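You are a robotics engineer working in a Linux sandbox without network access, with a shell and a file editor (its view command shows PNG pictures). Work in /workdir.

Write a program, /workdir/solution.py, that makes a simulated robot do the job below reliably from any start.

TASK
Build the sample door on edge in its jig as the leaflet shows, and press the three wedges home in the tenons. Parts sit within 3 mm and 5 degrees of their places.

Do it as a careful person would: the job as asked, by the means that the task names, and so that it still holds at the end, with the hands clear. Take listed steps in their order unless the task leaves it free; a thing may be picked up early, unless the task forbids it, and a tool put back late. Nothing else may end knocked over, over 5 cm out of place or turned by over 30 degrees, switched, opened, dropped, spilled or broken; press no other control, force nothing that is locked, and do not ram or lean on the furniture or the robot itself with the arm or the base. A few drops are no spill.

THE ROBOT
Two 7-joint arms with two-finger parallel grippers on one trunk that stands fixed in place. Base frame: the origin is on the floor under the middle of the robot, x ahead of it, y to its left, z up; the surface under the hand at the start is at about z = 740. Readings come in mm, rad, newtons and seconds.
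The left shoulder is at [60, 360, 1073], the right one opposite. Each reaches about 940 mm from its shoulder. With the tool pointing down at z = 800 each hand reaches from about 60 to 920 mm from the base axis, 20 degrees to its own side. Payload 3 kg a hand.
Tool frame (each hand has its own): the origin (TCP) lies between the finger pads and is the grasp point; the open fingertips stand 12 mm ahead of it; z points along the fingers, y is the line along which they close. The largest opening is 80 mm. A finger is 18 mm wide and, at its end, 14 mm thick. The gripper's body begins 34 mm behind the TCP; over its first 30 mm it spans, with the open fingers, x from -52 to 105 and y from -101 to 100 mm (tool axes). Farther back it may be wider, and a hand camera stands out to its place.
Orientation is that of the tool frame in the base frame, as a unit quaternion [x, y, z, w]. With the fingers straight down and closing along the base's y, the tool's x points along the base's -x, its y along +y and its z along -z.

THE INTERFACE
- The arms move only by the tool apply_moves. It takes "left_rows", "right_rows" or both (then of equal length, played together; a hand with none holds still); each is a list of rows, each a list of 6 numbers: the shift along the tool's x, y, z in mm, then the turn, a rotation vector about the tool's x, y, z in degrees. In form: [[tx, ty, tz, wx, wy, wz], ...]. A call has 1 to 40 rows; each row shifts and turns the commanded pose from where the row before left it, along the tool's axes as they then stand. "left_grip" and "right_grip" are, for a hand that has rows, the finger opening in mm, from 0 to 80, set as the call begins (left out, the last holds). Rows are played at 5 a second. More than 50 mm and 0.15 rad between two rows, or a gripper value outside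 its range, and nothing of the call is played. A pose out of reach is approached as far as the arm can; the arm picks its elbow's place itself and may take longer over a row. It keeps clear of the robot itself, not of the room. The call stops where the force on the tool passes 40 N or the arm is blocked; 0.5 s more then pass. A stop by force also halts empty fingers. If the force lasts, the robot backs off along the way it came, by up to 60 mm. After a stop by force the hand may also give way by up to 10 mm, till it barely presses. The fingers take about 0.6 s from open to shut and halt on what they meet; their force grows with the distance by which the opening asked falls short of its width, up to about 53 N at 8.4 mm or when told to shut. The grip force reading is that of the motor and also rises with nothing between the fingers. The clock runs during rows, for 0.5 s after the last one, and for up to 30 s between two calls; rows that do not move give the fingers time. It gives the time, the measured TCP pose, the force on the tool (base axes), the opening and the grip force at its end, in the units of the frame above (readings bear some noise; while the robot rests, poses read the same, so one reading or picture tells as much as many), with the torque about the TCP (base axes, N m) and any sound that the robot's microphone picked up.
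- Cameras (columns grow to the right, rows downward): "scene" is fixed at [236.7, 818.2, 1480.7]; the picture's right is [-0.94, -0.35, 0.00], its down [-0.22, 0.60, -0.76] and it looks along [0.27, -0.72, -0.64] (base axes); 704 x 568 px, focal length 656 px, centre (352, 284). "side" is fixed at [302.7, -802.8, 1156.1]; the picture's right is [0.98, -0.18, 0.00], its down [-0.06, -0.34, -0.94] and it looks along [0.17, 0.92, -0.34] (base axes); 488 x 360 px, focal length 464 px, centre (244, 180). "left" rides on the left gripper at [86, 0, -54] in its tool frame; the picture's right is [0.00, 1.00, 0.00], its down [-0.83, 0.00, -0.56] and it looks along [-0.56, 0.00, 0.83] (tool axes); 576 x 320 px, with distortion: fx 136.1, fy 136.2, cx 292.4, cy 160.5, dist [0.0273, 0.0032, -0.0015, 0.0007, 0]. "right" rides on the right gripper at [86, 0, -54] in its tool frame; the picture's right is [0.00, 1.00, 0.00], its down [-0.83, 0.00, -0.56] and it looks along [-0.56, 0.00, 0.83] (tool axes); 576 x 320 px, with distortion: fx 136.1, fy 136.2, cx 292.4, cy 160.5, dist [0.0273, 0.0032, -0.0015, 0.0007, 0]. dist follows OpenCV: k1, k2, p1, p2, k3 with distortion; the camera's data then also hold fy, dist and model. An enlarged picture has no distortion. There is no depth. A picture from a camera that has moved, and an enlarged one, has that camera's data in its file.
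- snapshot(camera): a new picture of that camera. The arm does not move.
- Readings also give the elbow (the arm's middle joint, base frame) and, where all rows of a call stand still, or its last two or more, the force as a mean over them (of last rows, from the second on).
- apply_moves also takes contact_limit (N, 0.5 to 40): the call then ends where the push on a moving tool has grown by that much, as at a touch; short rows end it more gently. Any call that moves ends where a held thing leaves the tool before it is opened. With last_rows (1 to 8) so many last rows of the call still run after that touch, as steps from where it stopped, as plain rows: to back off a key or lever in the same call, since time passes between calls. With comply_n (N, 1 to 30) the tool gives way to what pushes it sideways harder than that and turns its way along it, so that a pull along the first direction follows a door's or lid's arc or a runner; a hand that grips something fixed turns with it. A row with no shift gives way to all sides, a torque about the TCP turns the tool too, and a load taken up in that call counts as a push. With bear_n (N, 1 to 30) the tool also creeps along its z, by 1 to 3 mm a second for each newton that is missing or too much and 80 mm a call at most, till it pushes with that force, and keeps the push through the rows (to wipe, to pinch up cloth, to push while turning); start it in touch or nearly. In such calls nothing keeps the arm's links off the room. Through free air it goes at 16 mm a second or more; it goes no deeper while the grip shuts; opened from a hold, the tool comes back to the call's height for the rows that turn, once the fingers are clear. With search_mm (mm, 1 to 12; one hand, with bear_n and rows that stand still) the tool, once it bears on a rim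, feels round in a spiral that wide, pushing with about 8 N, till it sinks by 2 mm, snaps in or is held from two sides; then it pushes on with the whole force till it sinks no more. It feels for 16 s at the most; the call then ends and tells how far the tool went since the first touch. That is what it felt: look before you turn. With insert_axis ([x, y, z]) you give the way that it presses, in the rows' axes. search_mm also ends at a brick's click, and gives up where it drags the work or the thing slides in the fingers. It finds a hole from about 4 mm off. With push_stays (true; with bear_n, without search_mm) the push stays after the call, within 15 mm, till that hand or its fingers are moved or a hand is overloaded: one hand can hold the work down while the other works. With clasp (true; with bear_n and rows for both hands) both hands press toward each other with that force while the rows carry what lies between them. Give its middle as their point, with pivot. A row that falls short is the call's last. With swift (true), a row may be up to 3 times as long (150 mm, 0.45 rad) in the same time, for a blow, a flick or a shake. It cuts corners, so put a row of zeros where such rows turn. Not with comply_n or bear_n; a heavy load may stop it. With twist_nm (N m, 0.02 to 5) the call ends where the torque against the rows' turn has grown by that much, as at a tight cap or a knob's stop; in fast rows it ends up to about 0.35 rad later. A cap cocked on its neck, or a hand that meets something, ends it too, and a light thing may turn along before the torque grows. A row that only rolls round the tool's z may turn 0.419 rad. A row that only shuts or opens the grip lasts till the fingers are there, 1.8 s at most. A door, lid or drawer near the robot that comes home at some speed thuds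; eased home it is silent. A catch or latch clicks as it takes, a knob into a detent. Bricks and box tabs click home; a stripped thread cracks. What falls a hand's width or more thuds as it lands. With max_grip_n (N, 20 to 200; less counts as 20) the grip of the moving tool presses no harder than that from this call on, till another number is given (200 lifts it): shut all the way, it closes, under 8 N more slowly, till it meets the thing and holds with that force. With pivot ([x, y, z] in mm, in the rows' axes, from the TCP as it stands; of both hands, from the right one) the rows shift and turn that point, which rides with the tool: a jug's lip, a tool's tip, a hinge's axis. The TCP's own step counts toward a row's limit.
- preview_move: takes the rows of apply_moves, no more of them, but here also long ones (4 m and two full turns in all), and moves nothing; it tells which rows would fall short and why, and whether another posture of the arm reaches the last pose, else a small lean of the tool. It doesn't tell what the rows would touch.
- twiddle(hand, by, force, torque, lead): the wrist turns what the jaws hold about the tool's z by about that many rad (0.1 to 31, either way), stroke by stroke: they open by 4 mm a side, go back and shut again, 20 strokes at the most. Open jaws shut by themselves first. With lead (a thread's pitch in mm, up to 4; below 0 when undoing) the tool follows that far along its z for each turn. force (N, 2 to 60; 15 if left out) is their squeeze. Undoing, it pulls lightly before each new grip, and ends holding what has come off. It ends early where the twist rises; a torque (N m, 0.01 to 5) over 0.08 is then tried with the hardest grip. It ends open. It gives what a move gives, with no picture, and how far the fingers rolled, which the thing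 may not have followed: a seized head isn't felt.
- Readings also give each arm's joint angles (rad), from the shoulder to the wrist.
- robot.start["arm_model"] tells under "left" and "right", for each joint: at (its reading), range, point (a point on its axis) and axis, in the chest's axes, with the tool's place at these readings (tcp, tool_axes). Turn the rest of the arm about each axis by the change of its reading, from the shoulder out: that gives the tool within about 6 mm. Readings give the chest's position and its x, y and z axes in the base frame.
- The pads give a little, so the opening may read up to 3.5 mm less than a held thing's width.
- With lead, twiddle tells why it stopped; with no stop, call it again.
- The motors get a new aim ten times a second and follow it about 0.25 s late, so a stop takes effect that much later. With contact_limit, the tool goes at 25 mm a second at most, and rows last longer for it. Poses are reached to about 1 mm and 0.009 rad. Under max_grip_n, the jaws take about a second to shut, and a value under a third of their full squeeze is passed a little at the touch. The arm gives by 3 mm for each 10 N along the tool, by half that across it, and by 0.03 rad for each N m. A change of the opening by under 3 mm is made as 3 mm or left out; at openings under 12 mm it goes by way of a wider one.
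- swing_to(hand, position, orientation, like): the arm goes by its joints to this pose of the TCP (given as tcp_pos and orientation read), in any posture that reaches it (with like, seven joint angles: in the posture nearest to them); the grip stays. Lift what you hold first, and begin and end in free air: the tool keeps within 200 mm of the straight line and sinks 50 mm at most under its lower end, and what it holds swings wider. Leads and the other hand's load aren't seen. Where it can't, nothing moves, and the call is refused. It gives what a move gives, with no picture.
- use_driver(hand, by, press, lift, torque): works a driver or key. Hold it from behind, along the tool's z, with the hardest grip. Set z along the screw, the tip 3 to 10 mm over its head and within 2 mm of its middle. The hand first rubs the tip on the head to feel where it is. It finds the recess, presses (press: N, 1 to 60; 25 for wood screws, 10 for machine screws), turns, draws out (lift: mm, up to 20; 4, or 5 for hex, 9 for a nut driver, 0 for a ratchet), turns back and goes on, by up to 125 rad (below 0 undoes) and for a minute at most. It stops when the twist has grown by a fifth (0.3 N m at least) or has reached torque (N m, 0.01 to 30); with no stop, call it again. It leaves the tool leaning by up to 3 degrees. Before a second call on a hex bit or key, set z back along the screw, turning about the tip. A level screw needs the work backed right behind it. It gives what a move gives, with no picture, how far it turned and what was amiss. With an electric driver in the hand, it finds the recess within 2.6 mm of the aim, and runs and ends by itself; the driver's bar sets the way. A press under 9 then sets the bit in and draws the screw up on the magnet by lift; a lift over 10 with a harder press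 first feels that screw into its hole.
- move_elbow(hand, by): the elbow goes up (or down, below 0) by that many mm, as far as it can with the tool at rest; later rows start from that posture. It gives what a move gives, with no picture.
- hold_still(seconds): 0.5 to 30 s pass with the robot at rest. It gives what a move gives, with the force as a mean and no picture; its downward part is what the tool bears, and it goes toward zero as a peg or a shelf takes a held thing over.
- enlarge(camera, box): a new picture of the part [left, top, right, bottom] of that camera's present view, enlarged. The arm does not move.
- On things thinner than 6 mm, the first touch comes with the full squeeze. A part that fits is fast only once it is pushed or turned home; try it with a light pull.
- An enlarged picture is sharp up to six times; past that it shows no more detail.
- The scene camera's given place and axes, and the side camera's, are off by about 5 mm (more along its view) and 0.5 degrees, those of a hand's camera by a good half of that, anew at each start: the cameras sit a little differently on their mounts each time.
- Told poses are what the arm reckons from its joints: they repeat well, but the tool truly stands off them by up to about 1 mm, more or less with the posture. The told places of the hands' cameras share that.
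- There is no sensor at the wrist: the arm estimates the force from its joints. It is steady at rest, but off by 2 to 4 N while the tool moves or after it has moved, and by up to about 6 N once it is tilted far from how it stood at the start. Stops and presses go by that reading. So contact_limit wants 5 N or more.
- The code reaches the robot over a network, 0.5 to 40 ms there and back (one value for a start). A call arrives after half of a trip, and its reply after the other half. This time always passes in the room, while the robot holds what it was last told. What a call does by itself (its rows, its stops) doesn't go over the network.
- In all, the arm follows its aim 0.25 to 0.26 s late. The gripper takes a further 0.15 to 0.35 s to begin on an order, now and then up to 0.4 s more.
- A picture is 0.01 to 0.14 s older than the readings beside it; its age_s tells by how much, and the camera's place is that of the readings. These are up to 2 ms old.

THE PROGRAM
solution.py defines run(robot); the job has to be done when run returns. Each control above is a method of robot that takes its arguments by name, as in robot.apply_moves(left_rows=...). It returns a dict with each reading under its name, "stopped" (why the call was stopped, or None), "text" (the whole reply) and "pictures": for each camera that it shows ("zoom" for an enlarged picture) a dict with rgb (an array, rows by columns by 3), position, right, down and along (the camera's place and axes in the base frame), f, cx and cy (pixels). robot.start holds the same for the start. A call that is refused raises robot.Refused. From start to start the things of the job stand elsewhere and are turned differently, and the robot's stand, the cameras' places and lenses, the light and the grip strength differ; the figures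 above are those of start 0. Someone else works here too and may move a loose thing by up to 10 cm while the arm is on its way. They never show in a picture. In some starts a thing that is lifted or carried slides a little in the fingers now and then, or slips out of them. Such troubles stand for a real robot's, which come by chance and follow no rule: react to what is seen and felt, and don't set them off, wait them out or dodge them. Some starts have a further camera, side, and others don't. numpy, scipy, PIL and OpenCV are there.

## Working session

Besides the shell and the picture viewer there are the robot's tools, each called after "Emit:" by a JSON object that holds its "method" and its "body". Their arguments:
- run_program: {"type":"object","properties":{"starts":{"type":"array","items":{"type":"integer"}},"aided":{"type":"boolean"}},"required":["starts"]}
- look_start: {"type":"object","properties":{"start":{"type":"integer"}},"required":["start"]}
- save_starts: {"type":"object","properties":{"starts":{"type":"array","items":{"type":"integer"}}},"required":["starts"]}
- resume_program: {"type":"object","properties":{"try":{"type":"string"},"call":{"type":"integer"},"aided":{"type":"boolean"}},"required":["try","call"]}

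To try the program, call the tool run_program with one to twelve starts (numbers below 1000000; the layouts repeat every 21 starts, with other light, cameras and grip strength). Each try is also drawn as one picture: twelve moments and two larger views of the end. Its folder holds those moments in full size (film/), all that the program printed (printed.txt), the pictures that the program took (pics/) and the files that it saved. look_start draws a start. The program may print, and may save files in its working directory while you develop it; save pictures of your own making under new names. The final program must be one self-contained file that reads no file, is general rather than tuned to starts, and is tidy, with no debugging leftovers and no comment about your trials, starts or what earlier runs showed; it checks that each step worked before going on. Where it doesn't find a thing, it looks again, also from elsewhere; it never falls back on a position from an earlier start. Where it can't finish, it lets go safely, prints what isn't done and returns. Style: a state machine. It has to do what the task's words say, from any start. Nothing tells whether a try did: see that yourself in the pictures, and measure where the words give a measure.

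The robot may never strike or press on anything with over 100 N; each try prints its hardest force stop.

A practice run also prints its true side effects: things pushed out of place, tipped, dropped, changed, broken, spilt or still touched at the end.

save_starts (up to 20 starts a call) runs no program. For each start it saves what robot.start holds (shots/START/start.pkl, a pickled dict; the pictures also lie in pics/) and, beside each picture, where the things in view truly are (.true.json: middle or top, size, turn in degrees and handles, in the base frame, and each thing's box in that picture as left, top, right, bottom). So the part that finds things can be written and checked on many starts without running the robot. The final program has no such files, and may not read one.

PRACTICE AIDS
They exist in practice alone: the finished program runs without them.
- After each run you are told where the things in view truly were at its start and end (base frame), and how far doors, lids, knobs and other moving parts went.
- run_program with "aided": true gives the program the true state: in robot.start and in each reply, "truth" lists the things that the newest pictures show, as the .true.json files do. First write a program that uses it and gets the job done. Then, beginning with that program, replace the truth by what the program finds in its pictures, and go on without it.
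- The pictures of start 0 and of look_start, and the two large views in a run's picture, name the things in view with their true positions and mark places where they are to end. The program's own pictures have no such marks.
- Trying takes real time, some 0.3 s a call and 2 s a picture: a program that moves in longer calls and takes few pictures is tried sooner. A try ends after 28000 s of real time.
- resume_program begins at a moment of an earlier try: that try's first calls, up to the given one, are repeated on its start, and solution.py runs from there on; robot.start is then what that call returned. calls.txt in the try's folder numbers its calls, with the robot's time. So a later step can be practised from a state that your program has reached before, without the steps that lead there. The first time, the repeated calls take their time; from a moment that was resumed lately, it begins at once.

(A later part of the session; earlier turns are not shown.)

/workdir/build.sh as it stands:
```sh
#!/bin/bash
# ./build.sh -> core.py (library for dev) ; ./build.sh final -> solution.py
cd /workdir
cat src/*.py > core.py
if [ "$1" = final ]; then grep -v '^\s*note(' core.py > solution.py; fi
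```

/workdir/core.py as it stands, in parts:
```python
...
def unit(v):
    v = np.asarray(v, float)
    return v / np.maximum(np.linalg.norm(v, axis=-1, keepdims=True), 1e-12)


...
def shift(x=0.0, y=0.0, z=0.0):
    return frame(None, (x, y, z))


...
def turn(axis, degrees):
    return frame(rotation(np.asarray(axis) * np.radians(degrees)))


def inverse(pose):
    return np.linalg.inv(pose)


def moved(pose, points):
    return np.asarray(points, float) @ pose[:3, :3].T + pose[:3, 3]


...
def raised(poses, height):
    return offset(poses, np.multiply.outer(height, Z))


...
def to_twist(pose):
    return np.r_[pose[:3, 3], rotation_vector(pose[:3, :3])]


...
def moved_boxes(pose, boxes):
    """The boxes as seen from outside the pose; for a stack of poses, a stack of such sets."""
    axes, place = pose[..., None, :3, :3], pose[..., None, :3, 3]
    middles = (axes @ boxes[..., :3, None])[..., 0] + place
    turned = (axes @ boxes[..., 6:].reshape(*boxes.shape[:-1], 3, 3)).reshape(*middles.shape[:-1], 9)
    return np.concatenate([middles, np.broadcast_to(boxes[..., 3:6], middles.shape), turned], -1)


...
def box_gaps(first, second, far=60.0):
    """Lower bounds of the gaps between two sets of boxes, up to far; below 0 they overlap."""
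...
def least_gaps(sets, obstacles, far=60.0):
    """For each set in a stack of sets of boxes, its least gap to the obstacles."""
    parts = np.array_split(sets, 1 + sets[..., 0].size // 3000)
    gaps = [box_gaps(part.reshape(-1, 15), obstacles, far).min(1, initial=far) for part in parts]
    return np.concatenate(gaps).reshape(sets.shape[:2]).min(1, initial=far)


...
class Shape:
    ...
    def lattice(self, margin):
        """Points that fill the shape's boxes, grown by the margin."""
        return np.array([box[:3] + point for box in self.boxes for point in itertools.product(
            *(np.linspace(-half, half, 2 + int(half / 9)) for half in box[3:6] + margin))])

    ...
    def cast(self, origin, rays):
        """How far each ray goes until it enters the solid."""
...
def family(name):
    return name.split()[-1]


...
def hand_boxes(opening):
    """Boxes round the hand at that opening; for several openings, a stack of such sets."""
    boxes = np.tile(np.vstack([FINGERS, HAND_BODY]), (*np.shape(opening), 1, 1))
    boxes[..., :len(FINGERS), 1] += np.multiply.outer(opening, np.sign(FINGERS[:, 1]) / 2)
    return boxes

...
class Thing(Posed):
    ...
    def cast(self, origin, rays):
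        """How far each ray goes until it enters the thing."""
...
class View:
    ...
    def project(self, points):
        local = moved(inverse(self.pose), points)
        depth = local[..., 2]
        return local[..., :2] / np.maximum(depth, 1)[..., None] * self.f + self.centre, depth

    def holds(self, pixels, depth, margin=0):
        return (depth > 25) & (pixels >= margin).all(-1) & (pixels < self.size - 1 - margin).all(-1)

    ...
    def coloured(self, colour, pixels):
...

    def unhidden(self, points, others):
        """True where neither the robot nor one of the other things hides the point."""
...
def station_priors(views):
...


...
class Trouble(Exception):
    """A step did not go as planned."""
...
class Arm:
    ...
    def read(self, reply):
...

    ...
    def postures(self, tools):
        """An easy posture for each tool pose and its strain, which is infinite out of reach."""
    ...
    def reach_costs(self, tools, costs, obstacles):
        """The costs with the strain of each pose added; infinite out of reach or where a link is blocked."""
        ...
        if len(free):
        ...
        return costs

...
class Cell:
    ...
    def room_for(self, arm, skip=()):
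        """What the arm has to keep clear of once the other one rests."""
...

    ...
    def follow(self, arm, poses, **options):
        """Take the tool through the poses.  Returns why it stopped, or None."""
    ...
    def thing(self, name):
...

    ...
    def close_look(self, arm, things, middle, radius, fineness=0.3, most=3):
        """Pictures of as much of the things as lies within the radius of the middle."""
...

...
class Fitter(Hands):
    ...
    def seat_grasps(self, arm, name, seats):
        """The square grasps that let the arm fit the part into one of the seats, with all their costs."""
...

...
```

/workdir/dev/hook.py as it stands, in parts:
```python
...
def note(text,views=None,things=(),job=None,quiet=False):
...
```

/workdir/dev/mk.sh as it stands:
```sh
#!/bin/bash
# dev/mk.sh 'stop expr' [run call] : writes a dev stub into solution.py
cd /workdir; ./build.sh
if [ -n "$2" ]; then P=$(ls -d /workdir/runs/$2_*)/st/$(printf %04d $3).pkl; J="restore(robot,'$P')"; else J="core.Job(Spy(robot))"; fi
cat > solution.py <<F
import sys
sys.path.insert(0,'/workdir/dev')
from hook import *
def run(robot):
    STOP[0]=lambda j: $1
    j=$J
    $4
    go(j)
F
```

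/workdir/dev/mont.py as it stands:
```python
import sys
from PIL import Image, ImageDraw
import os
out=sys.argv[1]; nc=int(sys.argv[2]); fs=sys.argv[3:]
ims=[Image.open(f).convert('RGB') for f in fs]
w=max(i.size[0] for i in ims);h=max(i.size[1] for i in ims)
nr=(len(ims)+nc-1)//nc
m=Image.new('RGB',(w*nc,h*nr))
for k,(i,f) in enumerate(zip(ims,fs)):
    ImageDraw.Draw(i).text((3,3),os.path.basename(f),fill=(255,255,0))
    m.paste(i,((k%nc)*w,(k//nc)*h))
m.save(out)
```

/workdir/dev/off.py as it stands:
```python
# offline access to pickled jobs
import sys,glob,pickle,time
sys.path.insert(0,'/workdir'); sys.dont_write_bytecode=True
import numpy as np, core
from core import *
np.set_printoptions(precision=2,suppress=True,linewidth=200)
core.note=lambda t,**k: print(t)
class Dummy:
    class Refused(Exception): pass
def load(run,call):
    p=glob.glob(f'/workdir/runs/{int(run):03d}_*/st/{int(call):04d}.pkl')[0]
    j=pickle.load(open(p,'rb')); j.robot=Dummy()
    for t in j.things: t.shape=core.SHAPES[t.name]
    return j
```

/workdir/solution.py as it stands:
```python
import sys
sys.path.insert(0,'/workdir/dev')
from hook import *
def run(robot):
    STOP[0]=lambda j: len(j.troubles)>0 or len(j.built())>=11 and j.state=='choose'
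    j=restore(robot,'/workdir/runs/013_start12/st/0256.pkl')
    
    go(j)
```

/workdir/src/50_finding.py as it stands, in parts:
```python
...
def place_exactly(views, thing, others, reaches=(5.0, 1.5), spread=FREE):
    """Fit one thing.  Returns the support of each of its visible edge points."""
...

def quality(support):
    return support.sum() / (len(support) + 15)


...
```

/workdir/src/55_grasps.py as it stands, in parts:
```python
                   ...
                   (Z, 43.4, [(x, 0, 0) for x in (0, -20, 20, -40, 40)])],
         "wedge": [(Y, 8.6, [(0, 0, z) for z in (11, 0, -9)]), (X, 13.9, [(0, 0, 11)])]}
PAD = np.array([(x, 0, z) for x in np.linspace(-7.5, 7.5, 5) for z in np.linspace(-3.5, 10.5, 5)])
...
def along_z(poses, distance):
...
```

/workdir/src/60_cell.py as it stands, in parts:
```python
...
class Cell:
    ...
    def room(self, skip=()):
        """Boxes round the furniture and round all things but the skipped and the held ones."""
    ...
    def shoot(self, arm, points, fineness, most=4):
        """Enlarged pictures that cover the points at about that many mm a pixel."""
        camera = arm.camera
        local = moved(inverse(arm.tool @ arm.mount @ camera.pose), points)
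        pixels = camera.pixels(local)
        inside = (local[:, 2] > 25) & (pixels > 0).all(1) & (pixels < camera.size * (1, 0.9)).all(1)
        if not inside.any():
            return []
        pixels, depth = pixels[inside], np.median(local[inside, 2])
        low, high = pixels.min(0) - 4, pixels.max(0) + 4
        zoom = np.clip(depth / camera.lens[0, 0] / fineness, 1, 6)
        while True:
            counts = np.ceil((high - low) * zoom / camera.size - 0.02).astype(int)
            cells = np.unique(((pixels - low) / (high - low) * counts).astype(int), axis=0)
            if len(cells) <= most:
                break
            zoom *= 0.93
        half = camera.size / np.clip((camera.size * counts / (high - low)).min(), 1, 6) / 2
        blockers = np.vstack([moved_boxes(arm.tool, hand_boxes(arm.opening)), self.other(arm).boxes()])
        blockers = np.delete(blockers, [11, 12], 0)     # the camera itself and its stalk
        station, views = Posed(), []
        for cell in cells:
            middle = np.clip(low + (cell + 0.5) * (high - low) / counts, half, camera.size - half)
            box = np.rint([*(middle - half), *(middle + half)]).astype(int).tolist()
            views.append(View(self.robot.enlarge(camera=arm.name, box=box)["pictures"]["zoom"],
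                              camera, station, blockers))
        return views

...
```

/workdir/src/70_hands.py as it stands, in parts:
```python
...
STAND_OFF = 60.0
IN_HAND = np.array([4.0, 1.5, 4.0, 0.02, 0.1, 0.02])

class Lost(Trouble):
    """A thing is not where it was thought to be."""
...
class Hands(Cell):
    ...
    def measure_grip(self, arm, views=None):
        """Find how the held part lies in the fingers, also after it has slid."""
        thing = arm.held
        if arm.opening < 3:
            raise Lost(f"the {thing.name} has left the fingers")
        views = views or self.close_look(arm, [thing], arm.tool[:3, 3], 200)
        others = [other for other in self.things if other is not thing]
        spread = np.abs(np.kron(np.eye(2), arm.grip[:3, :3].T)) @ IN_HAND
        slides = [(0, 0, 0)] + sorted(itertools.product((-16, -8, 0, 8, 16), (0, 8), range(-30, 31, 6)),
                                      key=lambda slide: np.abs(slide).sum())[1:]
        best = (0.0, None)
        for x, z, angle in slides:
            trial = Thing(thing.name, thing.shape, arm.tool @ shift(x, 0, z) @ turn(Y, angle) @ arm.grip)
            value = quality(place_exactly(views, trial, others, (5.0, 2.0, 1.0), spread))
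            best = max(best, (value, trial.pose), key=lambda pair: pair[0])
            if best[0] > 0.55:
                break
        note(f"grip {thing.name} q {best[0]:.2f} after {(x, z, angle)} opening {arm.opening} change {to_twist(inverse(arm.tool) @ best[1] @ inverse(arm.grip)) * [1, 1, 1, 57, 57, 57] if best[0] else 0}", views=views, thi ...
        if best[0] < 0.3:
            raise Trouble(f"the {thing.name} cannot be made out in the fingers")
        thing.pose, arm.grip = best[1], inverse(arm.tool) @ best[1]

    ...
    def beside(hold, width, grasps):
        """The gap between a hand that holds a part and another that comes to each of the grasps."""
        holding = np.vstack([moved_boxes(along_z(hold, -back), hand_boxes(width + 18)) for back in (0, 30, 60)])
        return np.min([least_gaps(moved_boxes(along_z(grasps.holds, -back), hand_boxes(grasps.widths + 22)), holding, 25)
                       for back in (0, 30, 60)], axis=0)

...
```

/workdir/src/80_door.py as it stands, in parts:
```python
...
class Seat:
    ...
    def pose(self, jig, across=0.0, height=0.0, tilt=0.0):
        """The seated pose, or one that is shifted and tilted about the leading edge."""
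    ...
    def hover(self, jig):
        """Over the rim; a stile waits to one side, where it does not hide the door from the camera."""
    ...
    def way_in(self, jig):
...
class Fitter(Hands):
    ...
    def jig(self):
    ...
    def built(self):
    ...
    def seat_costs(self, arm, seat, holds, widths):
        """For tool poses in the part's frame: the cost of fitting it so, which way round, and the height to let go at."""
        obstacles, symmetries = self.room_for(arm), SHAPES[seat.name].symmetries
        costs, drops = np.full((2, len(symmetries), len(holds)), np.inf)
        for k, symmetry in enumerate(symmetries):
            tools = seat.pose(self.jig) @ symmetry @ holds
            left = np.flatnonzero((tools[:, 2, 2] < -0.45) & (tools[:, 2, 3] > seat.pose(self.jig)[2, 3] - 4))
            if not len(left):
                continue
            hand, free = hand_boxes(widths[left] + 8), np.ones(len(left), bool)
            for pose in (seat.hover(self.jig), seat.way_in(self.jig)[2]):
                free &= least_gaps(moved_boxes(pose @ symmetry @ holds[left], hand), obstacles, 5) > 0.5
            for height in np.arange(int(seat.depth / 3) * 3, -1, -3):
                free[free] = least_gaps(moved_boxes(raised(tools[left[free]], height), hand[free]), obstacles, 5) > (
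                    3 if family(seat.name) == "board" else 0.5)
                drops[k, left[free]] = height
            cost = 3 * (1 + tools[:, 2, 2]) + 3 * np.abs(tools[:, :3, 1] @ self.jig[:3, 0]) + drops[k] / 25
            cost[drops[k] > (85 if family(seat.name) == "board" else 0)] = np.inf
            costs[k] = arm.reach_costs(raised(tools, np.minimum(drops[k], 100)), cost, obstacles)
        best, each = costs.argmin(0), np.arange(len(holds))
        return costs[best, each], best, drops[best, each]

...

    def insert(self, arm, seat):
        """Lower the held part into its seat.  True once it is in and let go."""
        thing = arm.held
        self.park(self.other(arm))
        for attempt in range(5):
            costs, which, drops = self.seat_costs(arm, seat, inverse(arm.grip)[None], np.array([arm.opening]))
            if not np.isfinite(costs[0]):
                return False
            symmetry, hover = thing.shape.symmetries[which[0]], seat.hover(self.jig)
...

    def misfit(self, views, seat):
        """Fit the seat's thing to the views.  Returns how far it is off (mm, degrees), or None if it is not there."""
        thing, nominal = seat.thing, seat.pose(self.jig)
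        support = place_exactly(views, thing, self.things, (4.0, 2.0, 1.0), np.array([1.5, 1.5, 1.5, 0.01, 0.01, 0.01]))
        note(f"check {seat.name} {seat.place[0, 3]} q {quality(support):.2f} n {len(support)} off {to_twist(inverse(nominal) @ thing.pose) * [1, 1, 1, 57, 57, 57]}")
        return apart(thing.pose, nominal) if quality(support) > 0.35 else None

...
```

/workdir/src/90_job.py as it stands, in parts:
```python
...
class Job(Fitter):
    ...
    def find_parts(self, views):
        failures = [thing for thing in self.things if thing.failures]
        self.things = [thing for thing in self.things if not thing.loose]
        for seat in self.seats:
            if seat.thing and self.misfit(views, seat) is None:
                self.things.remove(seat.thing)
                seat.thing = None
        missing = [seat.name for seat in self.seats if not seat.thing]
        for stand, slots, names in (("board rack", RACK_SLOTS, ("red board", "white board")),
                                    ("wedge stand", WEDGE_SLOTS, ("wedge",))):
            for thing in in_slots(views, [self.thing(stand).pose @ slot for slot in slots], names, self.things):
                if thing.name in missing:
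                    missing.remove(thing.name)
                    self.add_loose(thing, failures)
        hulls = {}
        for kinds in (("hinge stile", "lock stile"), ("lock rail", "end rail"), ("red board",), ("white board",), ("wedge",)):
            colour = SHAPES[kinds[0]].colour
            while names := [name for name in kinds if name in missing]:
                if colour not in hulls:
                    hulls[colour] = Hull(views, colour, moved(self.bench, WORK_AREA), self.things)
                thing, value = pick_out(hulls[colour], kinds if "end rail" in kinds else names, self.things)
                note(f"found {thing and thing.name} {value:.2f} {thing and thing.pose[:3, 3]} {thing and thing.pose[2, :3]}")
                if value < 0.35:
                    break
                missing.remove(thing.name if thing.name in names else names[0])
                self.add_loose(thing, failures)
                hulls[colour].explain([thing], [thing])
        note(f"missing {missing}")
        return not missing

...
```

```bash
cd /workdir && grep -v "check\|==\|truth" runs/014_start12/log.txt; grep -A12 truth runs/014_start12/log.txt | tail -14
```

```text
[256 0s r227 c1] step white board hindering []
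[256 0s r238 c12] fetch white board at [ 720.65 -281.29  767.22] right cost 0.1 grasp [-16.   0.  20.] z [ 0. -0. -1.] width 9.0 opening 35.0
[259 420s r250 c13] confirm white board q 0.44 moved [1.1 0.3] #ov/001
[266 427s r258 c13] grip white board q 0.56 after (0, 0, 0) opening 7.9 change [ 0.59  0.48  0.45  0.41 -0.26 -0.  ] #ov/002
[266 427s r266 c21] deliver white board right options [0.5 2.5 4.5]
[272 442s r286 c25] grip white board q 0.54 after (16, 8, 30) opening 7.9 change [ 0.47 -0.7  -0.36 -0.13  0.27 -0.02] #ov/003
[272 442s r286 c25] insert white board -66.0 try 0 right drop 12.0 error [ 0.57 -0.4  -0.51  0.04  0.03  0.  ] #ov/004
[273 446s r290 c25]   entered None at [ -0.54  -0.93 118.49   0.19   0.19   0.07] force [-1.6  1.  -0.7]
[274 451s r298 c25]   lowered None at [-0.55 -0.32 12.48 -0.13 -0.13  0.07] force [-1.8 -0.2  1.2]
[279 456s r303 c25] view_door #ov/005
[279 456s r303 c25] step white board hindering []
[279 456s r309 c31] fetch white board at [ 588.3  -281.07  767.29] right cost 0.2 grasp [-16.   0.  20.] z [-0.01 -0.   -1.  ] width 9.0 opening 35.0
[283 468s r317 c32] confirm white board q 0.62 moved [1.4 0.4] #ov/006
[290 475s r326 c34] grip white board q 0.49 after (16, 8, 30) opening 7.9 change [ 0.36  0.11 -0.05  0.76 -0.34 -0.3 ] #ov/007
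[290 475s r331 c39] deliver white board right options [0.5 2.6 4.5]
[295 489s r349 c42] grip white board q 0.54 after (16, 8, 30) opening 7.9 change [ 0.24 -0.26  0.11 -0.15  0.22  0.04] #ov/008
[295 489s r349 c42] insert white board 66.0 try 0 right drop 12.0 error [ 0.17 -1.85  0.35 -0.28 -0.01 -0.15] #ov/009
[296 493s r353 c42]   entered None at [ -0.14  -0.25 119.35   0.07   0.2    0.07] force [-1.7 -0.3 -0.1]
[297 498s r361 c42]   lowered None at [ 0.06  0.52 11.44  0.07  0.2   0.07] force [-0.1 -0.2  0. ]
[303 504s r367 c42] view_door #ov/010
[303 504s r367 c43] TROUBLE the red board does not sit in its place
[303 504s r367 c43] halt
[279 456s r303 c25] step white board hindering []
[279 456s r309 c31] == fetch
[279 456s r309 c31] fetch white board at [ 588.3  -281.07  767.29] right cost 0.2 grasp [-16.   0.  20.] z [-0.01 -0.   -1.  ] width 9.0 opening 35.0
[283 468s r317 c32] confirm white board q 0.62 moved [1.4 0.4] #ov/006
--
      truth: hinge stile [656, 20, 766] z [748, 784] yaw -90 tilt 0; end rail [656, 153, 853] z [765, 942] yaw -90 tilt 0; lock rail [656, 21, 853] z [765, 942] yaw 89 tilt 0; end rail [656, -112, 853] z [765, 942] yaw 90 tilt 0; red door board [656, 86, 800] z [778, 821] yaw -90 tilt 0; white door board [656, 87, 843] z [821, 865] yaw -90 tilt 0; white door board [656, -46, 843] z [821, 865] yaw -90 tilt 0; red door board [656, -46, 800] z [778, 821] yaw -90 tilt 0
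[303 504s r367 c42] check hinge stile 0.0 q 0.49 n 162 off [ 0.57 -0.27  0.15  0.28 -0.08  0.03]
[303 504s r367 c42] check end rail -132.0 q 0.75 n 451 off [ 0.13  0.94  0.38  0.25 -0.16 -0.49]
[303 504s r367 c42] check lock rail 0.0 q 0.64 n 440 off [ 0.47  1.62  1.57 -0.77 -0.27  1.46]
[303 504s r367 c42] check end rail 132.0 q 0.64 n 285 off [-0.12 -1.46  0.08 -0.51 -1.1   0.13]
[303 504s r367 c43] check red board 66.0 q 0.20 n 41 off [ 0.52 -1.4   1.79 -0.45  0.1   0.19]
[303 504s r367 c43] TROUBLE the red board does not sit in its place
[303 504s r367 c43] == recover
[303 504s r367 c43] halt
```

```bash
cd /workdir && python dev/mont.py /tmp/a.png 1 runs/014_start12/ov/010.jpg runs/014_start12/ov/008.jpg
```

```text
(no output)
```

View /tmp/a.png

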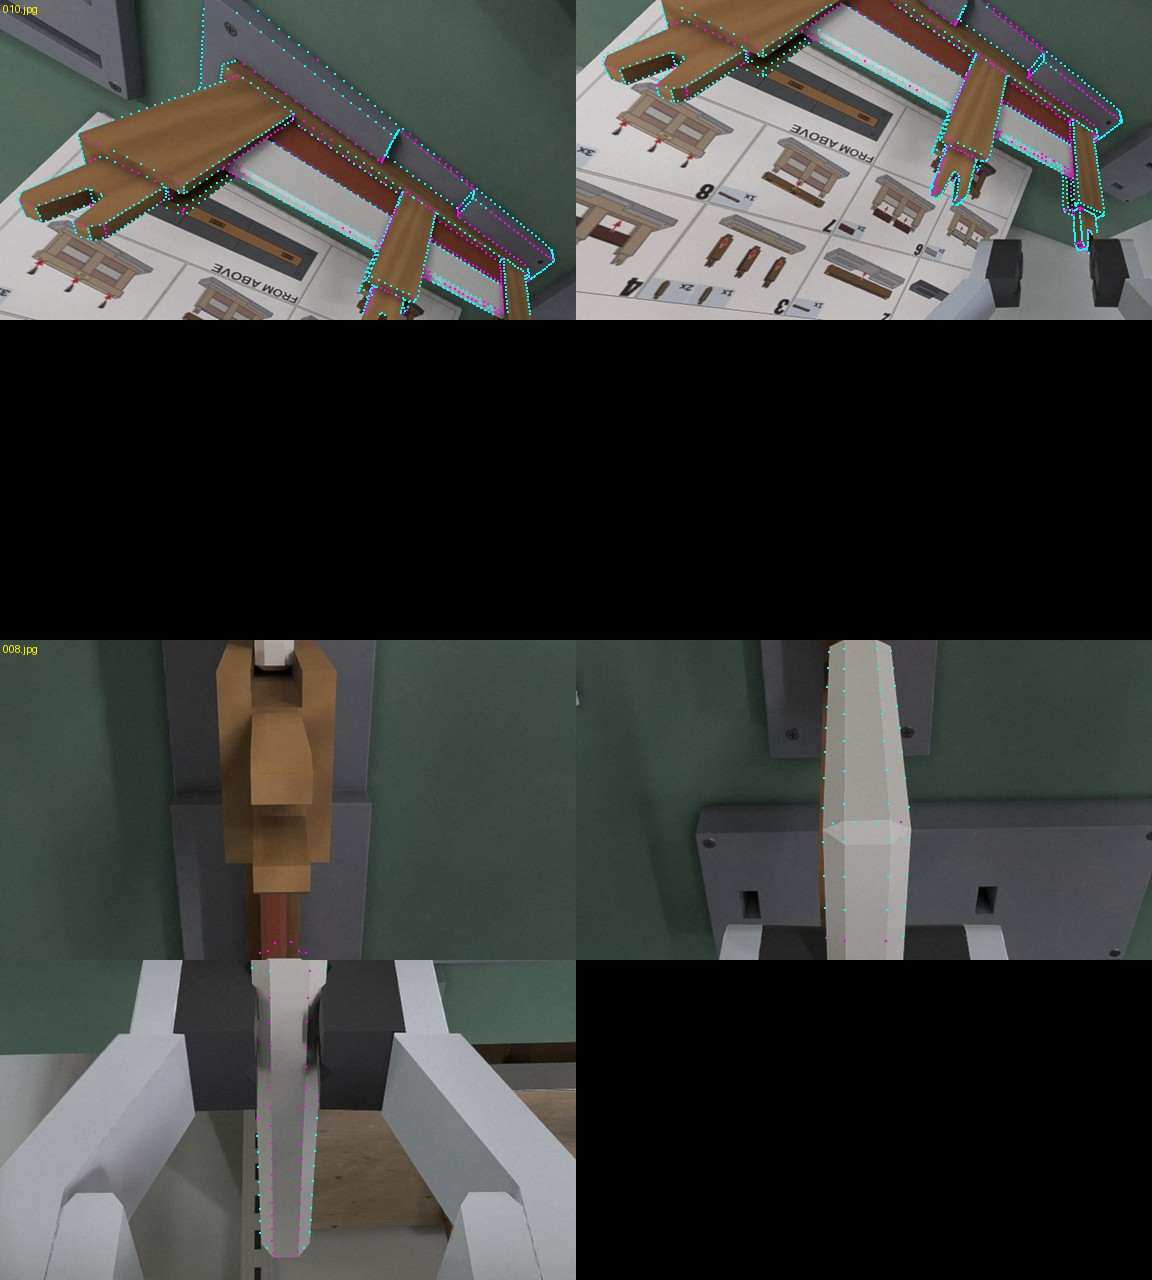

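```bash
cd /workdir && python - <<'E'
s=open('src/80_door.py').read()
a=s.index("    def misfit(self")
s=s[:a]+'''    def inspect(self, views, seat):
        """The seat's thing as the views show it, and whether it is there: True, False or None for hidden."""
        nominal, others = seat.pose(self.jig), [thing for thing in self.things if thing is not seat.thing]
        best = (-1.0, None)
        for height in (0, 5, 10):
            seen = Thing(seat.name, SHAPES[seat.name], raised(nominal, height))
            support = place_exactly(views, seen, others, (4.0, 2.0, 1.0), np.array([1, 1, 2, 0.01, 0.01, 0.01]))
            best = max(best, (quality(support) - height / 150, seen), key=lambda pair: pair[0])
        value, seen = best
        share, count = coloured_share(views, seen, others)
        note(f"check {seat.name} {seat.place[0, 3]} q {value:.2f} n {len(support)} colour {share:.2f} {count} off {to_twist(inverse(nominal) @ seen.pose) * [1, 1, 1, 57, 57, 57]}")
        if value < 0.35:
            seen.pose = nominal
        return seen, None if count < 12 else share > 0.6 and (value > 0.25 or family(seat.name) == "board")

    def view_door(self, arm, along=0.0):
        """Pictures of the door's face from the robot's side."""
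        things = [self.thing("jig"), *self.built()]
        middle = moved(self.jig, (0, 0, max(thing.pose[2, 3] - BENCH_HEIGHT for thing in things) * 0.6))
        eyes = [(middle + self.jig[:3, :3] @ (along + x * arm.side, y, z), abs(x) / 40 + abs(y - z - 40) / 60)
                for x in (0, 50, 110) for y, z in ((230, 150), (200, 170), (160, 210), (120, 250))]
        if not self.aim(arm, middle, eyes):
            raise Trouble("the door cannot be viewed")
        views = self.close_look(arm, things, middle, 400, 0.45, 4)
        fit(views, things[:2], station_priors(views), self.things, (3.0, 1.2))
        note("view_door", views=views, things=things)
        return views
'''
s=s.replace('''            if arm.opening < 3:
                raise Lost(f"the {thing.name} has left the fingers")
            if arm.tool''','''            if arm.opening < 3:
                raise Lost(f"the {thing.name} has left the fingers")
            if seat.name == "wedge" and arm.tool[2, 3] - goal[2, 3] < 12:
                self.bear(arm, 30)
                note(f"  pressed at {to_twist(inverse(error @ seat.pose(self.jig)) @ arm.tool @ inverse(hold)) * [1, 1, 1, 57, 57, 57]} force {arm.force}")
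            if arm.tool''')
s=s.replace('''    def insert(self''','''    def bear(self, arm, force):
        """Push straight down with that force."""
        return self.follow(arm, [arm.tool] * 10, bear_n=force, insert_axis=(-arm.tool[2, :3]).tolist())

    def insert(self''')
open('src/80_door.py','w').write(s)

s=open('src/50_finding.py').read()
s=s.replace('''def quality(support):''','''def coloured_share(views, thing, others):
    """How much of the thing's visible surface has its colour, and from how many points that is told."""
    points, votes = moved(thing.pose, thing.shape.lattice(-2.5)), []
    for view in views:
        pixels, depth = view.project(points)
        inside, eye = view.holds(pixels, depth, 2), view.pose[:3, 3]
        if inside.any():
            rays = unit(points[inside] - eye)
            way = thing.cast(eye, rays)
            hit = np.isfinite(way)
            if hit.any():
                clear = view.unhidden(eye + rays[hit] * way[hit, None], others)
                votes += list(view.coloured(thing.shape.colour, pixels[inside][hit][clear]))
    return np.mean(votes) if votes else 0.0, len(votes)


def quality(support):''')
open('src/50_finding.py','w').write(s)

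s=open('src/90_job.py').read()
s=s.replace("if seat.thing and self.misfit(views, seat) is None:\n                self.things","if seat.thing and self.inspect(views, seat)[1] is False:\n                self.things")
s=s.replace('''            if seat.thing and self.misfit(views, seat) is None:
                raise Lost(f"the {seat.name} does not sit in its place")
''','''            if seat.thing:
                seen, there = self.inspect(views, seat)
                if there is False:
                    raise Lost(f"the {seat.name} does not sit in its place")
                if len(self.built()) == 1:
                    seat.thing.pose = seen.pose
''')
open('src/90_job.py','w').write(s)

s=open('src/70_hands.py').read()
s=s.replace('''            best = max(best, (value, trial.pose), key=lambda pair: pair[0])
            if best[0] > 0.55:
                break''','''            best = max(best, (value - (abs(x) + z + abs(angle)) / 1000, trial.pose), key=lambda pair: pair[0])
            if best[0] > (0.45 if thing.shape.colour == "white" else 0.55):
                break''')
open('src/70_hands.py','w').write(s)
E
dev/mk.sh "len(j.troubles)>0 or len(j.built())>=11 and j.state=='choose'" 014 299 "for s in j.seats[1:]: s.thing and setattr(s.thing,'pose',s.pose(j.jig))"; ls runs/014_start12/st
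```

```text
0256.pkl
0256fetch.pkl
0266.pkl
0266fit_in.pkl
0276.pkl
0279.pkl
0279fetch.pkl
0290.pkl
0290fit_in.pkl
0299.pkl
0303.pkl
```

Emit:
{"method": "resume_program", "body": {"try": "014_start12", "call": 299, "aided": true}}

```text
start 12: the program ran to its end; ended at 634 s after 84 calls; force stops 0; side effects: none; picture: runs/015_start12/film.png
truly, at the start (base frame, mm): hinge stile middle [527.0, -24.0, 758.0], turned -90.0 degrees; lock stile middle [447.0, -102.0, 758.0], turned 91.0 degrees; end rail middle [894.0, 233.0, 751.0], turned -155.0 degrees; lock rail middle [463.0, 204.0, 751.0], turned 81.0 degrees; end rail middle [762.0, 425.0, 751.0], turned -61.0 degrees; red door board middle [501.0, -280.0, 767.0], turned -90.0 degrees; red door board middle [633.0, -280.0, 767.0], turned -90.0 degrees; white door board middle [589.0, -280.0, 767.0], turned -90.0 degrees; white door board middle [721.0, -280.0, 767.0], turned -90.0 degrees; red door board middle [545.0, -280.0, 767.0], turned -90.0 degrees; red door board middle [677.0, -280.0, 767.0], turned -90.0 degrees; tenon wedge middle [568.0, 425.0, 763.0], turned -90.0 degrees; tenon wedge middle [616.0, 425.0, 763.0], turned -90.0 degrees; tenon wedge middle [664.0, 425.0, 763.0], turned -90.0 degrees; mitred side middle [621.0, -533.0, 751.0], turned 0.0 degrees
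truly, at the end (base frame, mm): hinge stile middle [656.0, 20.0, 766.0], turned -90.0 degrees; lock stile middle [656.0, 20.0, 922.0], turned 90.0 degrees; end rail middle [656.0, 153.0, 853.0], turned -90.0 degrees; lock rail middle [656.0, 21.0, 853.0], turned 90.0 degrees; end rail middle [656.0, -112.0, 853.0], turned 90.0 degrees; red door board middle [656.0, 87.0, 887.0], turned -90.0 degrees; red door board middle [656.0, 86.0, 800.0], turned -90.0 degrees; white door board middle [656.0, 87.0, 843.0], turned -90.0 degrees; white door board middle [656.0, -46.0, 843.0], turned -90.0 degrees; red door board middle [656.0, -45.0, 887.0], turned -90.0 degrees; red door board middle [656.0, -46.0, 800.0], turned -90.0 degrees; tenon wedge middle [568.0, 425.0, 763.0], turned -90.0 degrees; tenon wedge middle [616.0, 425.0, 763.0], turned -90.0 degrees; tenon wedge middle [664.0, 425.0, 763.0], turned -90.0 degrees; leaflet middle [882.0, -34.0, 873.0], turned -92.0 degrees
```

```bash
cd /workdir && cat > dev/lg.sh <<'E'
#!/bin/bash
# dev/lg.sh [run] : short log (last check block in full)
d=$(ls -d /workdir/runs/${1:-*}* | tail -1); echo $d
grep -v "\] check\|==\|truth\|view_door\|meet cost\|slot " $d/log.txt | sed 's/ r[0-9]* c[0-9]*\]/]/; s/  */ /g; s/\[ /[/g; s/ \]/]/g' | tail -${2:-200}
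tac $d/log.txt | grep -m1 -B16 truth | tac | grep "\] check\|truth" | sed 's/^\[[^]]*\]//; s/  */ /g; s/\[ /[/g; s/ \]/]/g; s/ yaw [-0-9]*//g; s/ z \[[^]]*\]//g'
E
chmod +x dev/lg.sh; dev/lg.sh
```

```text
/workdir/runs/015_start12
[304 504s] step red board hindering []
[304 504s] fetch red board at [544.18 -280.94 767.06] right cost 0.2 grasp [-0. 0. 20.] z [-0.01 0. -1.] width 9.0 opening 35.0
[308 525s] confirm red board q 0.69 moved [1.3 0.7] #ov/002
[315 532s] grip red board q 0.65 after (0, 0, 0) opening 7.9 change [0.15 0.49 -0.11 0.61 -0.35 0.03] #ov/003
[315 532s] deliver red board right options [0. 2. 4.]
[321 546s] grip red board q 0.64 after (0, 0, 0) opening 7.9 change [0.68 -0.57 -0.03 -0.1 0.13 0.08] #ov/004
[321 546s] insert red board -66.0 try 0 right drop 0.0 error [0.75 0.16 -0.57 0.14 0.04 0.06] #ov/005
[322 548s] entered None at [0.18 -0.02 74.37 0.21 -0.3 0.02] force [-1.2 0.3 -0.4]
[323 552s] lowered None at [0.1 -0.33 0.37 -0.35 -0.06 -0.14] force [-1.9 0. 8.6]
[330 558s] step red board hindering []
[330 558s] fetch red board at [500.14 -281.14 766.93] right cost 0.0 grasp [-0. 0. 16.5] z [-0.01 0. -1.] width 9.0 opening 35.0
[334 569s] confirm red board q 0.69 moved [1.2 0.5] #ov/007
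[341 575s] grip red board q 0.67 after (0, 0, 0) opening 8.2 change [-0.65 0.05 -0.09 0.71 -0.44 -0.18] #ov/008
[341 575s] deliver red board right options [0. 2. 4.]
[346 586s] grip red board q 0.61 after (0, 0, 0) opening 8.2 change [-0.19 0.15 0.14 -0.13 0.2 -0.07] #ov/009
[346 586s] insert red board 66.0 try 0 right drop 0.0 error [-0.72 0.06 -0.11 0.09 0.18 -0.03] #ov/010
[347 588s] entered None at [0.31 0.55 74.77 0.19 0.24 -0.03] force [0.2 0.9 -0.3]
[348 592s] lowered None at [0.1 -2.26 0.28 -0.21 -0.16 -0.03] force [-2.2 -2.7 12.4]
[355 597s] step lock stile hindering []
[355 597s] fetch lock stile at [445.81 -103. 757.94] right cost 0.0 grasp [0. 0. 3.5] z [0. -0. -1.] width 22.0 opening 48.0
[360 607s] confirm lock stile q 0.78 moved [0.9 0.] #ov/012
[368 614s] grip lock stile q 0.66 after (0, 0, 0) opening 22.1 change [-0.38 0.09 -0.09 0.04 0.17 -0.07] #ov/013
[368 614s] deliver lock stile right options [0. 4.5 4.]
[374 621s] grip lock stile q 0.69 after (0, 0, 0) opening 22.1 change [-0.36 -0.35 0.29 -0.08 -0.22 -0.15] #ov/014
[374 621s] insert lock stile 0.0 try 0 right drop 0.0 error [0.09 -0. -0.97 0.01 -0.05 -0.03] #ov/015
[375 625s] entered None at [0.41 -1.25 32.3 -0.05 -0.31 0.12] force [-0.7 -0.5 -1.8]
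[376 627s] lowered None at [-0.06 0.05 -0.7 -0.21 0.01 0.12] force [0.4 1.7 5.8]
[383 634s] halt
 truth: hinge stile [656, 20, 766] tilt 0; lock stile [656, 20, 922] tilt 0; end rail [656, 153, 853] tilt 0; lock rail [656, 21, 853] tilt 0; end rail [656, -112, 853] tilt 0; red door board [656, 87, 887] tilt 0; red door board [656, 86, 800] tilt 0; white door board [656, 87, 843] tilt 0; white door board [656, -46, 843] tilt 0; red door board [656, -45, 887] tilt 0; red door board [656, -46, 800] tilt 0
 check hinge stile 0.0 q 0.47 n 152 colour 1.00 100 off [0.38 -0.23 0.23 0.16 -0.14 0.07]
 check end rail -132.0 q 0.60 n 231 colour 1.00 130 off [0.08 0.68 0.77 0.06 -0.05 -0.2]
 check lock rail 0.0 q 0.69 n 238 colour 1.00 146 off [0.36 0.59 0.6 -0. 0.08 0.05]
 check end rail 132.0 q 0.56 n 72 colour 1.00 54 off [-0.28 -0.75 -1.41 -0.11 -0.09 0.05]
 check red board 66.0 q 0.30 n 36 colour 1.00 33 off [0. 0.48 4.23 0.3 0.05 0.05]
 check red board -66.0 q 0.46 n 69 colour 0.88 75 off [-0. -0. -0.05 -0. 0.03 0.03]
 check white board 66.0 q 0.45 n 62 colour 0.80 41 off [0. 0.16 0.24 0.21 0.05 0.05]
 check white board -66.0 q 0.52 n 113 colour 0.92 76 off [-0. 0.29 0.3 0.32 0.01 0.01]
 check red board 66.0 q 0.68 n 52 colour 1.00 46 off [0. -0.02 0.08 -0.05 0.01 0.01]
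 check red board -66.0 q 0.75 n 79 colour 1.00 73 off [0. -0.02 0.03 -0.1 0. 0.]
 check lock stile 0.0 q 0.73 n 221 colour 0.90 157 off [-0.07 0.65 0.36 -0.61 0.06 0.07]
```

```bash
cd /workdir && dev/mk.sh "len(j.troubles)>0" 015 383
```

```text
(no output)
```

Emit:
{"method": "resume_program", "body": {"try": "015_start12", "call": 383, "aided": true}}

```text
start 12: the program ran to its end; ended at 681 s after 22 calls; force stops 0; side effects: wedge is still touched; picture: runs/016_start12/film.png
truly, at the start (base frame, mm): hinge stile middle [527.0, -24.0, 758.0], turned -90.0 degrees; lock stile middle [447.0, -102.0, 758.0], turned 91.0 degrees; end rail middle [894.0, 233.0, 751.0], turned -155.0 degrees; lock rail middle [463.0, 204.0, 751.0], turned 81.0 degrees; end rail middle [762.0, 425.0, 751.0], turned -61.0 degrees; red door board middle [501.0, -280.0, 767.0], turned -90.0 degrees; red door board middle [633.0, -280.0, 767.0], turned -90.0 degrees; white door board middle [589.0, -280.0, 767.0], turned -90.0 degrees; white door board middle [721.0, -280.0, 767.0], turned -90.0 degrees; red door board middle [545.0, -280.0, 767.0], turned -90.0 degrees; red door board middle [677.0, -280.0, 767.0], turned -90.0 degrees; tenon wedge middle [568.0, 425.0, 763.0], turned -90.0 degrees; tenon wedge middle [616.0, 425.0, 763.0], turned -90.0 degrees; tenon wedge middle [664.0, 425.0, 763.0], turned -90.0 degrees; mitred side middle [621.0, -533.0, 751.0], turned 0.0 degrees
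truly, at the end (base frame, mm): hinge stile middle [656.0, 20.0, 766.0], turned -90.0 degrees; lock stile middle [656.0, 20.0, 922.0], turned 90.0 degrees; end rail middle [656.0, 153.0, 853.0], turned -90.0 degrees; lock rail middle [656.0, 21.0, 853.0], turned 90.0 degrees; end rail middle [656.0, -112.0, 853.0], turned 90.0 degrees; red door board middle [656.0, 87.0, 887.0], turned -90.0 degrees; red door board middle [656.0, 86.0, 800.0], turned -90.0 degrees; white door board middle [656.0, 87.0, 843.0], turned -90.0 degrees; white door board middle [656.0, -46.0, 843.0], turned -90.0 degrees; red door board middle [656.0, -45.0, 887.0], turned -90.0 degrees; red door board middle [656.0, -46.0, 800.0], turned -90.0 degrees; tenon wedge middle [568.0, 425.0, 763.0], turned -90.0 degrees; tenon wedge middle [616.0, 425.0, 763.0], turned -90.0 degrees; tenon wedge middle [495.0, 9.0, 906.0], turned 48.0 degrees; leaflet middle [882.0, -34.0, 873.0], turned -92.0 degrees
Trouble in state deliver: the fingers did not get the wedge
```

```bash
cd /workdir && dev/lg.sh
```

```text
/workdir/runs/016_start12
[383 0s] step wedge hindering []
[383 0s] fetch wedge at [663.65 425. 762.06] left cost 0.4 grasp [0. 0. 10.5] z [0.01 -0. -1.] width 8.6 opening 34.6
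[388 648s] confirm wedge q 0.61 moved [0.9 0.2] #ov/001
[394 654s] grip wedge q 0.57 after (0, 0, 6) opening 8.5 change [-2.16 -0.57 -2.13 0.29 3.59 -0.] #ov/002
[394 654s] deliver wedge left options [inf inf 4.4]
[400 670s] pass_on q 0.51 moved [2.3 0.7] #ov/003
[405 681s] TROUBLE the fingers did not get the wedge
[405 681s] halt
```

```bash
cd /workdir && python dev/mont.py /tmp/a.png 1 runs/016_start12/ov/00[123].jpg; cat > /tmp/t.py <<'E'
import sys; sys.path.insert(0,'/workdir/dev')
from off import *
j=load(16,394)
L,R=j.arms
print(L.grip,inverse(L.grip))
for s in j.seats[-3:]:
    for a in j.arms:
        g,c=j.seat_grasps(a,'wedge',[s]); i=np.argsort(c)[:3]
        print(s.place[0,3],a.name,len(c),c[i],[ (h[:3,3],h[:3,2]) for h in g.holds[i]])
    hold=inverse(L.grip); tool=s.pose(j.jig)@hold; print(L.postures(tool), box_gaps(moved_boxes(tool,hand_boxes(16.5)),j.room_for(L)).min(1))
E
python /tmp/t.py
```

```text
[[ 1.    0.   -0.06 -1.08]
 [ 0.   -1.    0.01 -0.63]
 [-0.06 -0.01 -1.    9.02]
 [ 0.    0.    0.    1.  ]] [[ 1.    0.   -0.06  1.64]
 [ 0.   -1.   -0.01 -0.55]
 [-0.06  0.01 -1.    8.94]
 [ 0.    0.    0.    1.  ]]
0.0 left 76 [0.41 0.41 0.41] [(array([-0. ,  0. , 10.5]), array([ 0.,  0., -1.])), (array([ 0. ,  0. , 10.5]), array([-0.,  0., -1.])), (array([-0. ,  0. , 14.5]), array([ 0.,  0., -1.]))]
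0.0 right 76 [0.41 0.41 0.41] [(array([ 0. ,  0. , 10.5]), array([-0.,  0., -1.])), (array([-0. ,  0. , 10.5]), array([ 0.,  0., -1.])), (array([ 0. ,  0. , 14.5]), array([-0.,  0., -1.]))]
(array([[ 0.32,  0.53,  0.22,  1.66, -0.08,  0.93, -1.02]]), array([0.])) [-0.54 15.48 25.5  -0.72 15.29 25.29 43.29 60.   60.   60.   56.48 51.5  60.  ]
132.0 left 94 [0.41 0.41 0.41] [(array([-0. ,  0. , 10.5]), array([ 0.,  0., -1.])), (array([ 0. ,  0. , 10.5]), array([-0.,  0., -1.])), (array([-0. ,  0. , 14.5]), array([ 0.,  0., -1.]))]
132.0 right 64 [0.51 0.51 0.69] [(array([ 0.91,  0.  , 14.38]), array([-0.26,  0.  , -0.97])), (array([-0.91,  0.  , 14.38]), array([ 0.26,  0.  , -0.97])), (array([ 1.81,  0.  , 17.76]), array([-0.26,  0.  , -0.97]))]
(array([[ 0.18,  0.37,  0.15,  1.9 ,  0.  ,  0.85, -1.25]]), array([0.])) [-0.54 15.48 25.5  -0.72 15.29 25.29 43.29 60.   60.   60.   56.48 60.   60.  ]
-132.0 left 70 [0.41 0.41 0.41] [(array([-0. ,  0. , 10.5]), array([ 0.,  0., -1.])), (array([ 0. ,  0. , 10.5]), array([-0.,  0., -1.])), (array([-0. ,  0. , 14.5]), array([ 0.,  0., -1.]))]
-132.0 right 94 [0.41 0.41 0.41] [(array([ 0. ,  0. , 10.5]), array([-0.,  0., -1.])), (array([-0. ,  0. , 10.5]), array([ 0.,  0., -1.])), (array([ 0. ,  0. , 14.5]), array([-0.,  0., -1.]))]
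(array([[ 0.49,  0.79,  0.25,  1.23, -0.15,  1.1 , -0.84]]), array([0.])) [-0.54 15.48 25.5  -0.72 15.29 25.29 43.29 60.   60.   60.   56.48 51.5  60.  ]
```

View /tmp/a.png

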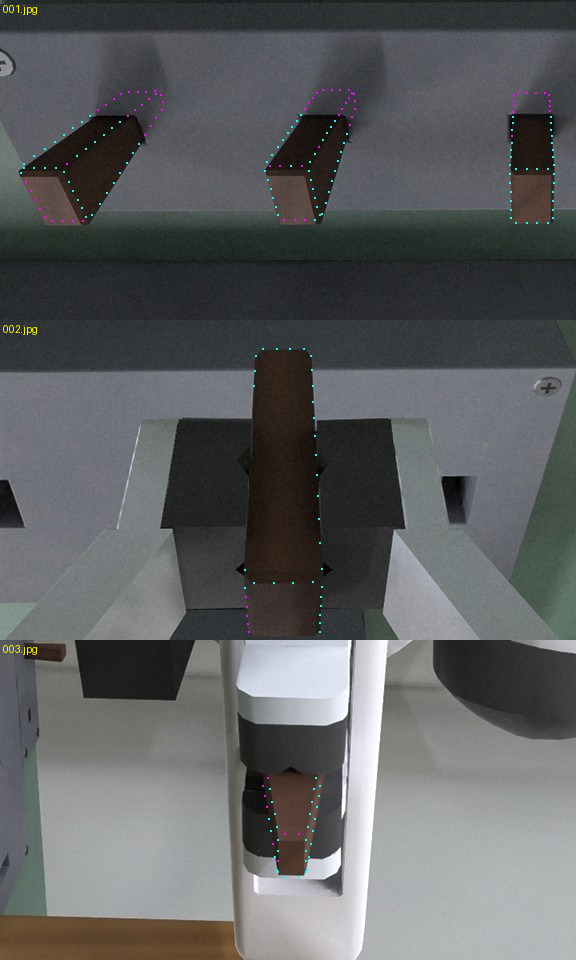

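```bash
cd /workdir && python - <<'E'
s=open('src/70_hands.py').read()
a=s.index("        spread = np.abs(np.kron"); b=s.index("        note(f\"grip")
s=s[:a]+'''        slides = sorted(itertools.product((-16, -8, 0, 8, 16), (0, 8), range(-30, 31, 6)), key=lambda s: np.abs(s).sum())
        best = (0.0, None)
        for count, (x, z, angle) in enumerate([(0, 0, 0)] + slides):
            spread = np.abs(np.kron(np.eye(2), arm.grip[:3, :3].T)) @ (SLID if count else FIRM)
            trial = Thing(thing.name, thing.shape, arm.tool @ shift(x, 0, z) @ turn(Y, angle) @ arm.grip)
            value = quality(place_exactly(views, trial, others, (5.0, 2.0, 1.0), spread))
            value -= 0.04 * (count > 0) + (abs(x) + z + abs(angle)) / 1000
            best = max(best, (value, trial.pose), key=lambda pair: pair[0])
            if count and best[0] > (0.55 if thing.shape.colour == "wood" else 0.45):
                break
'''+s[b:]
s=s.replace("IN_HAND = np.array([4.0, 1.5, 4.0, 0.02, 0.1, 0.02])","""FIRM = np.array([0.6, 0.6, 0.6, 0.01, 0.012, 0.01])     # how well a grip is known, and how far a part may slide in it
SLID = np.array([4.0, 1.0, 4.0, 0.02, 0.1, 0.02])""")
s=s.replace('''        holding = np.vstack([moved_boxes(along_z(hold, -back), hand_boxes(width + 18)) for back in (0, 30, 60)])
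        return np.min([least_gaps(moved_boxes(along_z(grasps.holds, -back), hand_boxes(grasps.widths + 22)), holding, 25)
                       for back in (0, 30, 60)], axis=0)''','''        stages = ((0, 0), (0, 20), (30, 20), (60, 20))
        holding = np.vstack([moved_boxes(along_z(hold, -back), hand_boxes(width + play)) for back, play in stages])
        return np.min([least_gaps(moved_boxes(along_z(grasps.holds, -back), hand_boxes(grasps.widths + play)), holding, 25)
                       for back, play in stages], axis=0)''')
open('src/70_hands.py','w').write(s)

s=open('src/60_cell.py').read()
s=s.replace("moved_boxes(arm.tool, hand_boxes(arm.opening)), self.other","moved_boxes(arm.tool, hand_boxes(arm.opening + 3)), self.other")
open('src/60_cell.py','w').write(s)

s=open('src/55_grasps.py').read()
s=s.replace("[(0, 0, z) for z in (11, 0, -9)]","[(0, 0, z) for z in (13, 8, 0, -11)]")
open('src/55_grasps.py','w').write(s)

s=open('src/80_door.py').read()
a=s.index("            hand, free = hand_boxes"); b=s.index("        best, each = costs")
s=s[:a]+'''            hand, room = hand_boxes(widths[left] + 8), np.full(len(tools), -1.0)
            free = np.min([least_gaps(moved_boxes(pose @ symmetry @ holds[left], hand), obstacles, 5)
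                           for pose in (seat.hover(self.jig), seat.way_in(self.jig)[2])], axis=0) > 0.5
            for height in [h for h in heights if h < seat.depth]:
                gaps = least_gaps(moved_boxes(raised(tools[left[free]], height), hand[free]), obstacles, 5)
                free[free] = gaps > needed
                drops[k, left[free]], room[left[free]] = height, gaps[gaps > needed]
            cost = (3 * (1 + tools[:, 2, 2]) + 3 * np.abs(tools[:, :3, 1] @ self.jig[:3, 0]) + drops[k] / 25
                    + np.maximum(4 - room, 0) / 4)
            cost[drops[k] > (85 if board else 0)] = np.inf
            costs[k] = arm.reach_costs(raised(tools, np.minimum(drops[k], 100)), cost, obstacles)
'''+s[b:]
s=s.replace('''        costs, drops = np.full((2, len(symmetries), len(holds)), np.inf)
''','''        costs, drops = np.full((2, len(symmetries), len(holds)), np.inf)
        board = family(seat.name) == "board"
        heights, needed = ([135, 110, *range(84, -1, -6)], 3.0) if board else ([24, 12, 0], 0.3)
''')
s=s.replace('''            tools = seat.pose(self.jig) @ symmetry @ holds
            left = np.flatnonzero((tools[:, 2, 2] < -0.45) & (tools[:, 2, 3] > seat.pose(self.jig)[2, 3] - 4))
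''','''            tools = seat.pose(self.jig) @ symmetry @ holds
            left = np.flatnonzero((tools[:, 2, 2] < -0.45) & (tools[:, 2, 3] > seat.pose(self.jig)[2, 3] - 4)
                                  & ((widths < 20) | (not board)))
''')
s=s.replace('''        obstacles, symmetries = self.room_for(arm), SHAPES[seat.name].symmetries
''','''        obstacles, symmetries = self.room_for(arm), SHAPES[seat.name].symmetries
''')
open('src/80_door.py','w').write(s)
E
dev/mk.sh "len(j.troubles)>0" 015 383
```

```text
(no output)
```

Emit:
{"method": "resume_program", "body": {"try": "015_start12", "call": 383, "aided": true}}

```text
start 12: the program ran to its end; ended at 761 s after 77 calls; force stops 0; side effects: none; picture: runs/017_start12/film.png
truly, at the start (base frame, mm): hinge stile middle [527.0, -24.0, 758.0], turned -90.0 degrees; lock stile middle [447.0, -102.0, 758.0], turned 91.0 degrees; end rail middle [894.0, 233.0, 751.0], turned -155.0 degrees; lock rail middle [463.0, 204.0, 751.0], turned 81.0 degrees; end rail middle [762.0, 425.0, 751.0], turned -61.0 degrees; red door board middle [501.0, -280.0, 767.0], turned -90.0 degrees; red door board middle [633.0, -280.0, 767.0], turned -90.0 degrees; white door board middle [589.0, -280.0, 767.0], turned -90.0 degrees; white door board middle [721.0, -280.0, 767.0], turned -90.0 degrees; red door board middle [545.0, -280.0, 767.0], turned -90.0 degrees; red door board middle [677.0, -280.0, 767.0], turned -90.0 degrees; tenon wedge middle [568.0, 425.0, 763.0], turned -90.0 degrees; tenon wedge middle [616.0, 425.0, 763.0], turned -90.0 degrees; tenon wedge middle [664.0, 425.0, 763.0], turned -90.0 degrees; mitred side middle [621.0, -533.0, 751.0], turned 0.0 degrees
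truly, at the end (base frame, mm): hinge stile middle [656.0, 20.0, 766.0], turned -90.0 degrees; lock stile middle [657.0, 20.0, 922.0], turned 90.0 degrees; end rail middle [656.0, 152.0, 853.0], turned -90.0 degrees; lock rail middle [656.0, 20.0, 853.0], turned 90.0 degrees; end rail middle [656.0, -112.0, 853.0], turned 90.0 degrees; red door board middle [657.0, 87.0, 887.0], turned -90.0 degrees; red door board middle [656.0, 86.0, 800.0], turned -90.0 degrees; white door board middle [656.0, 87.0, 843.0], turned -90.0 degrees; white door board middle [656.0, -46.0, 843.0], turned -90.0 degrees; red door board middle [656.0, -45.0, 887.0], turned -90.0 degrees; red door board middle [656.0, -46.0, 800.0], turned -90.0 degrees; tenon wedge middle [656.0, -112.0, 943.0], turned -90.0 degrees; tenon wedge middle [656.0, 20.0, 943.0], turned -90.0 degrees; tenon wedge middle [656.0, 152.0, 943.0], turned -90.0 degrees
The door is built and wedged.
```

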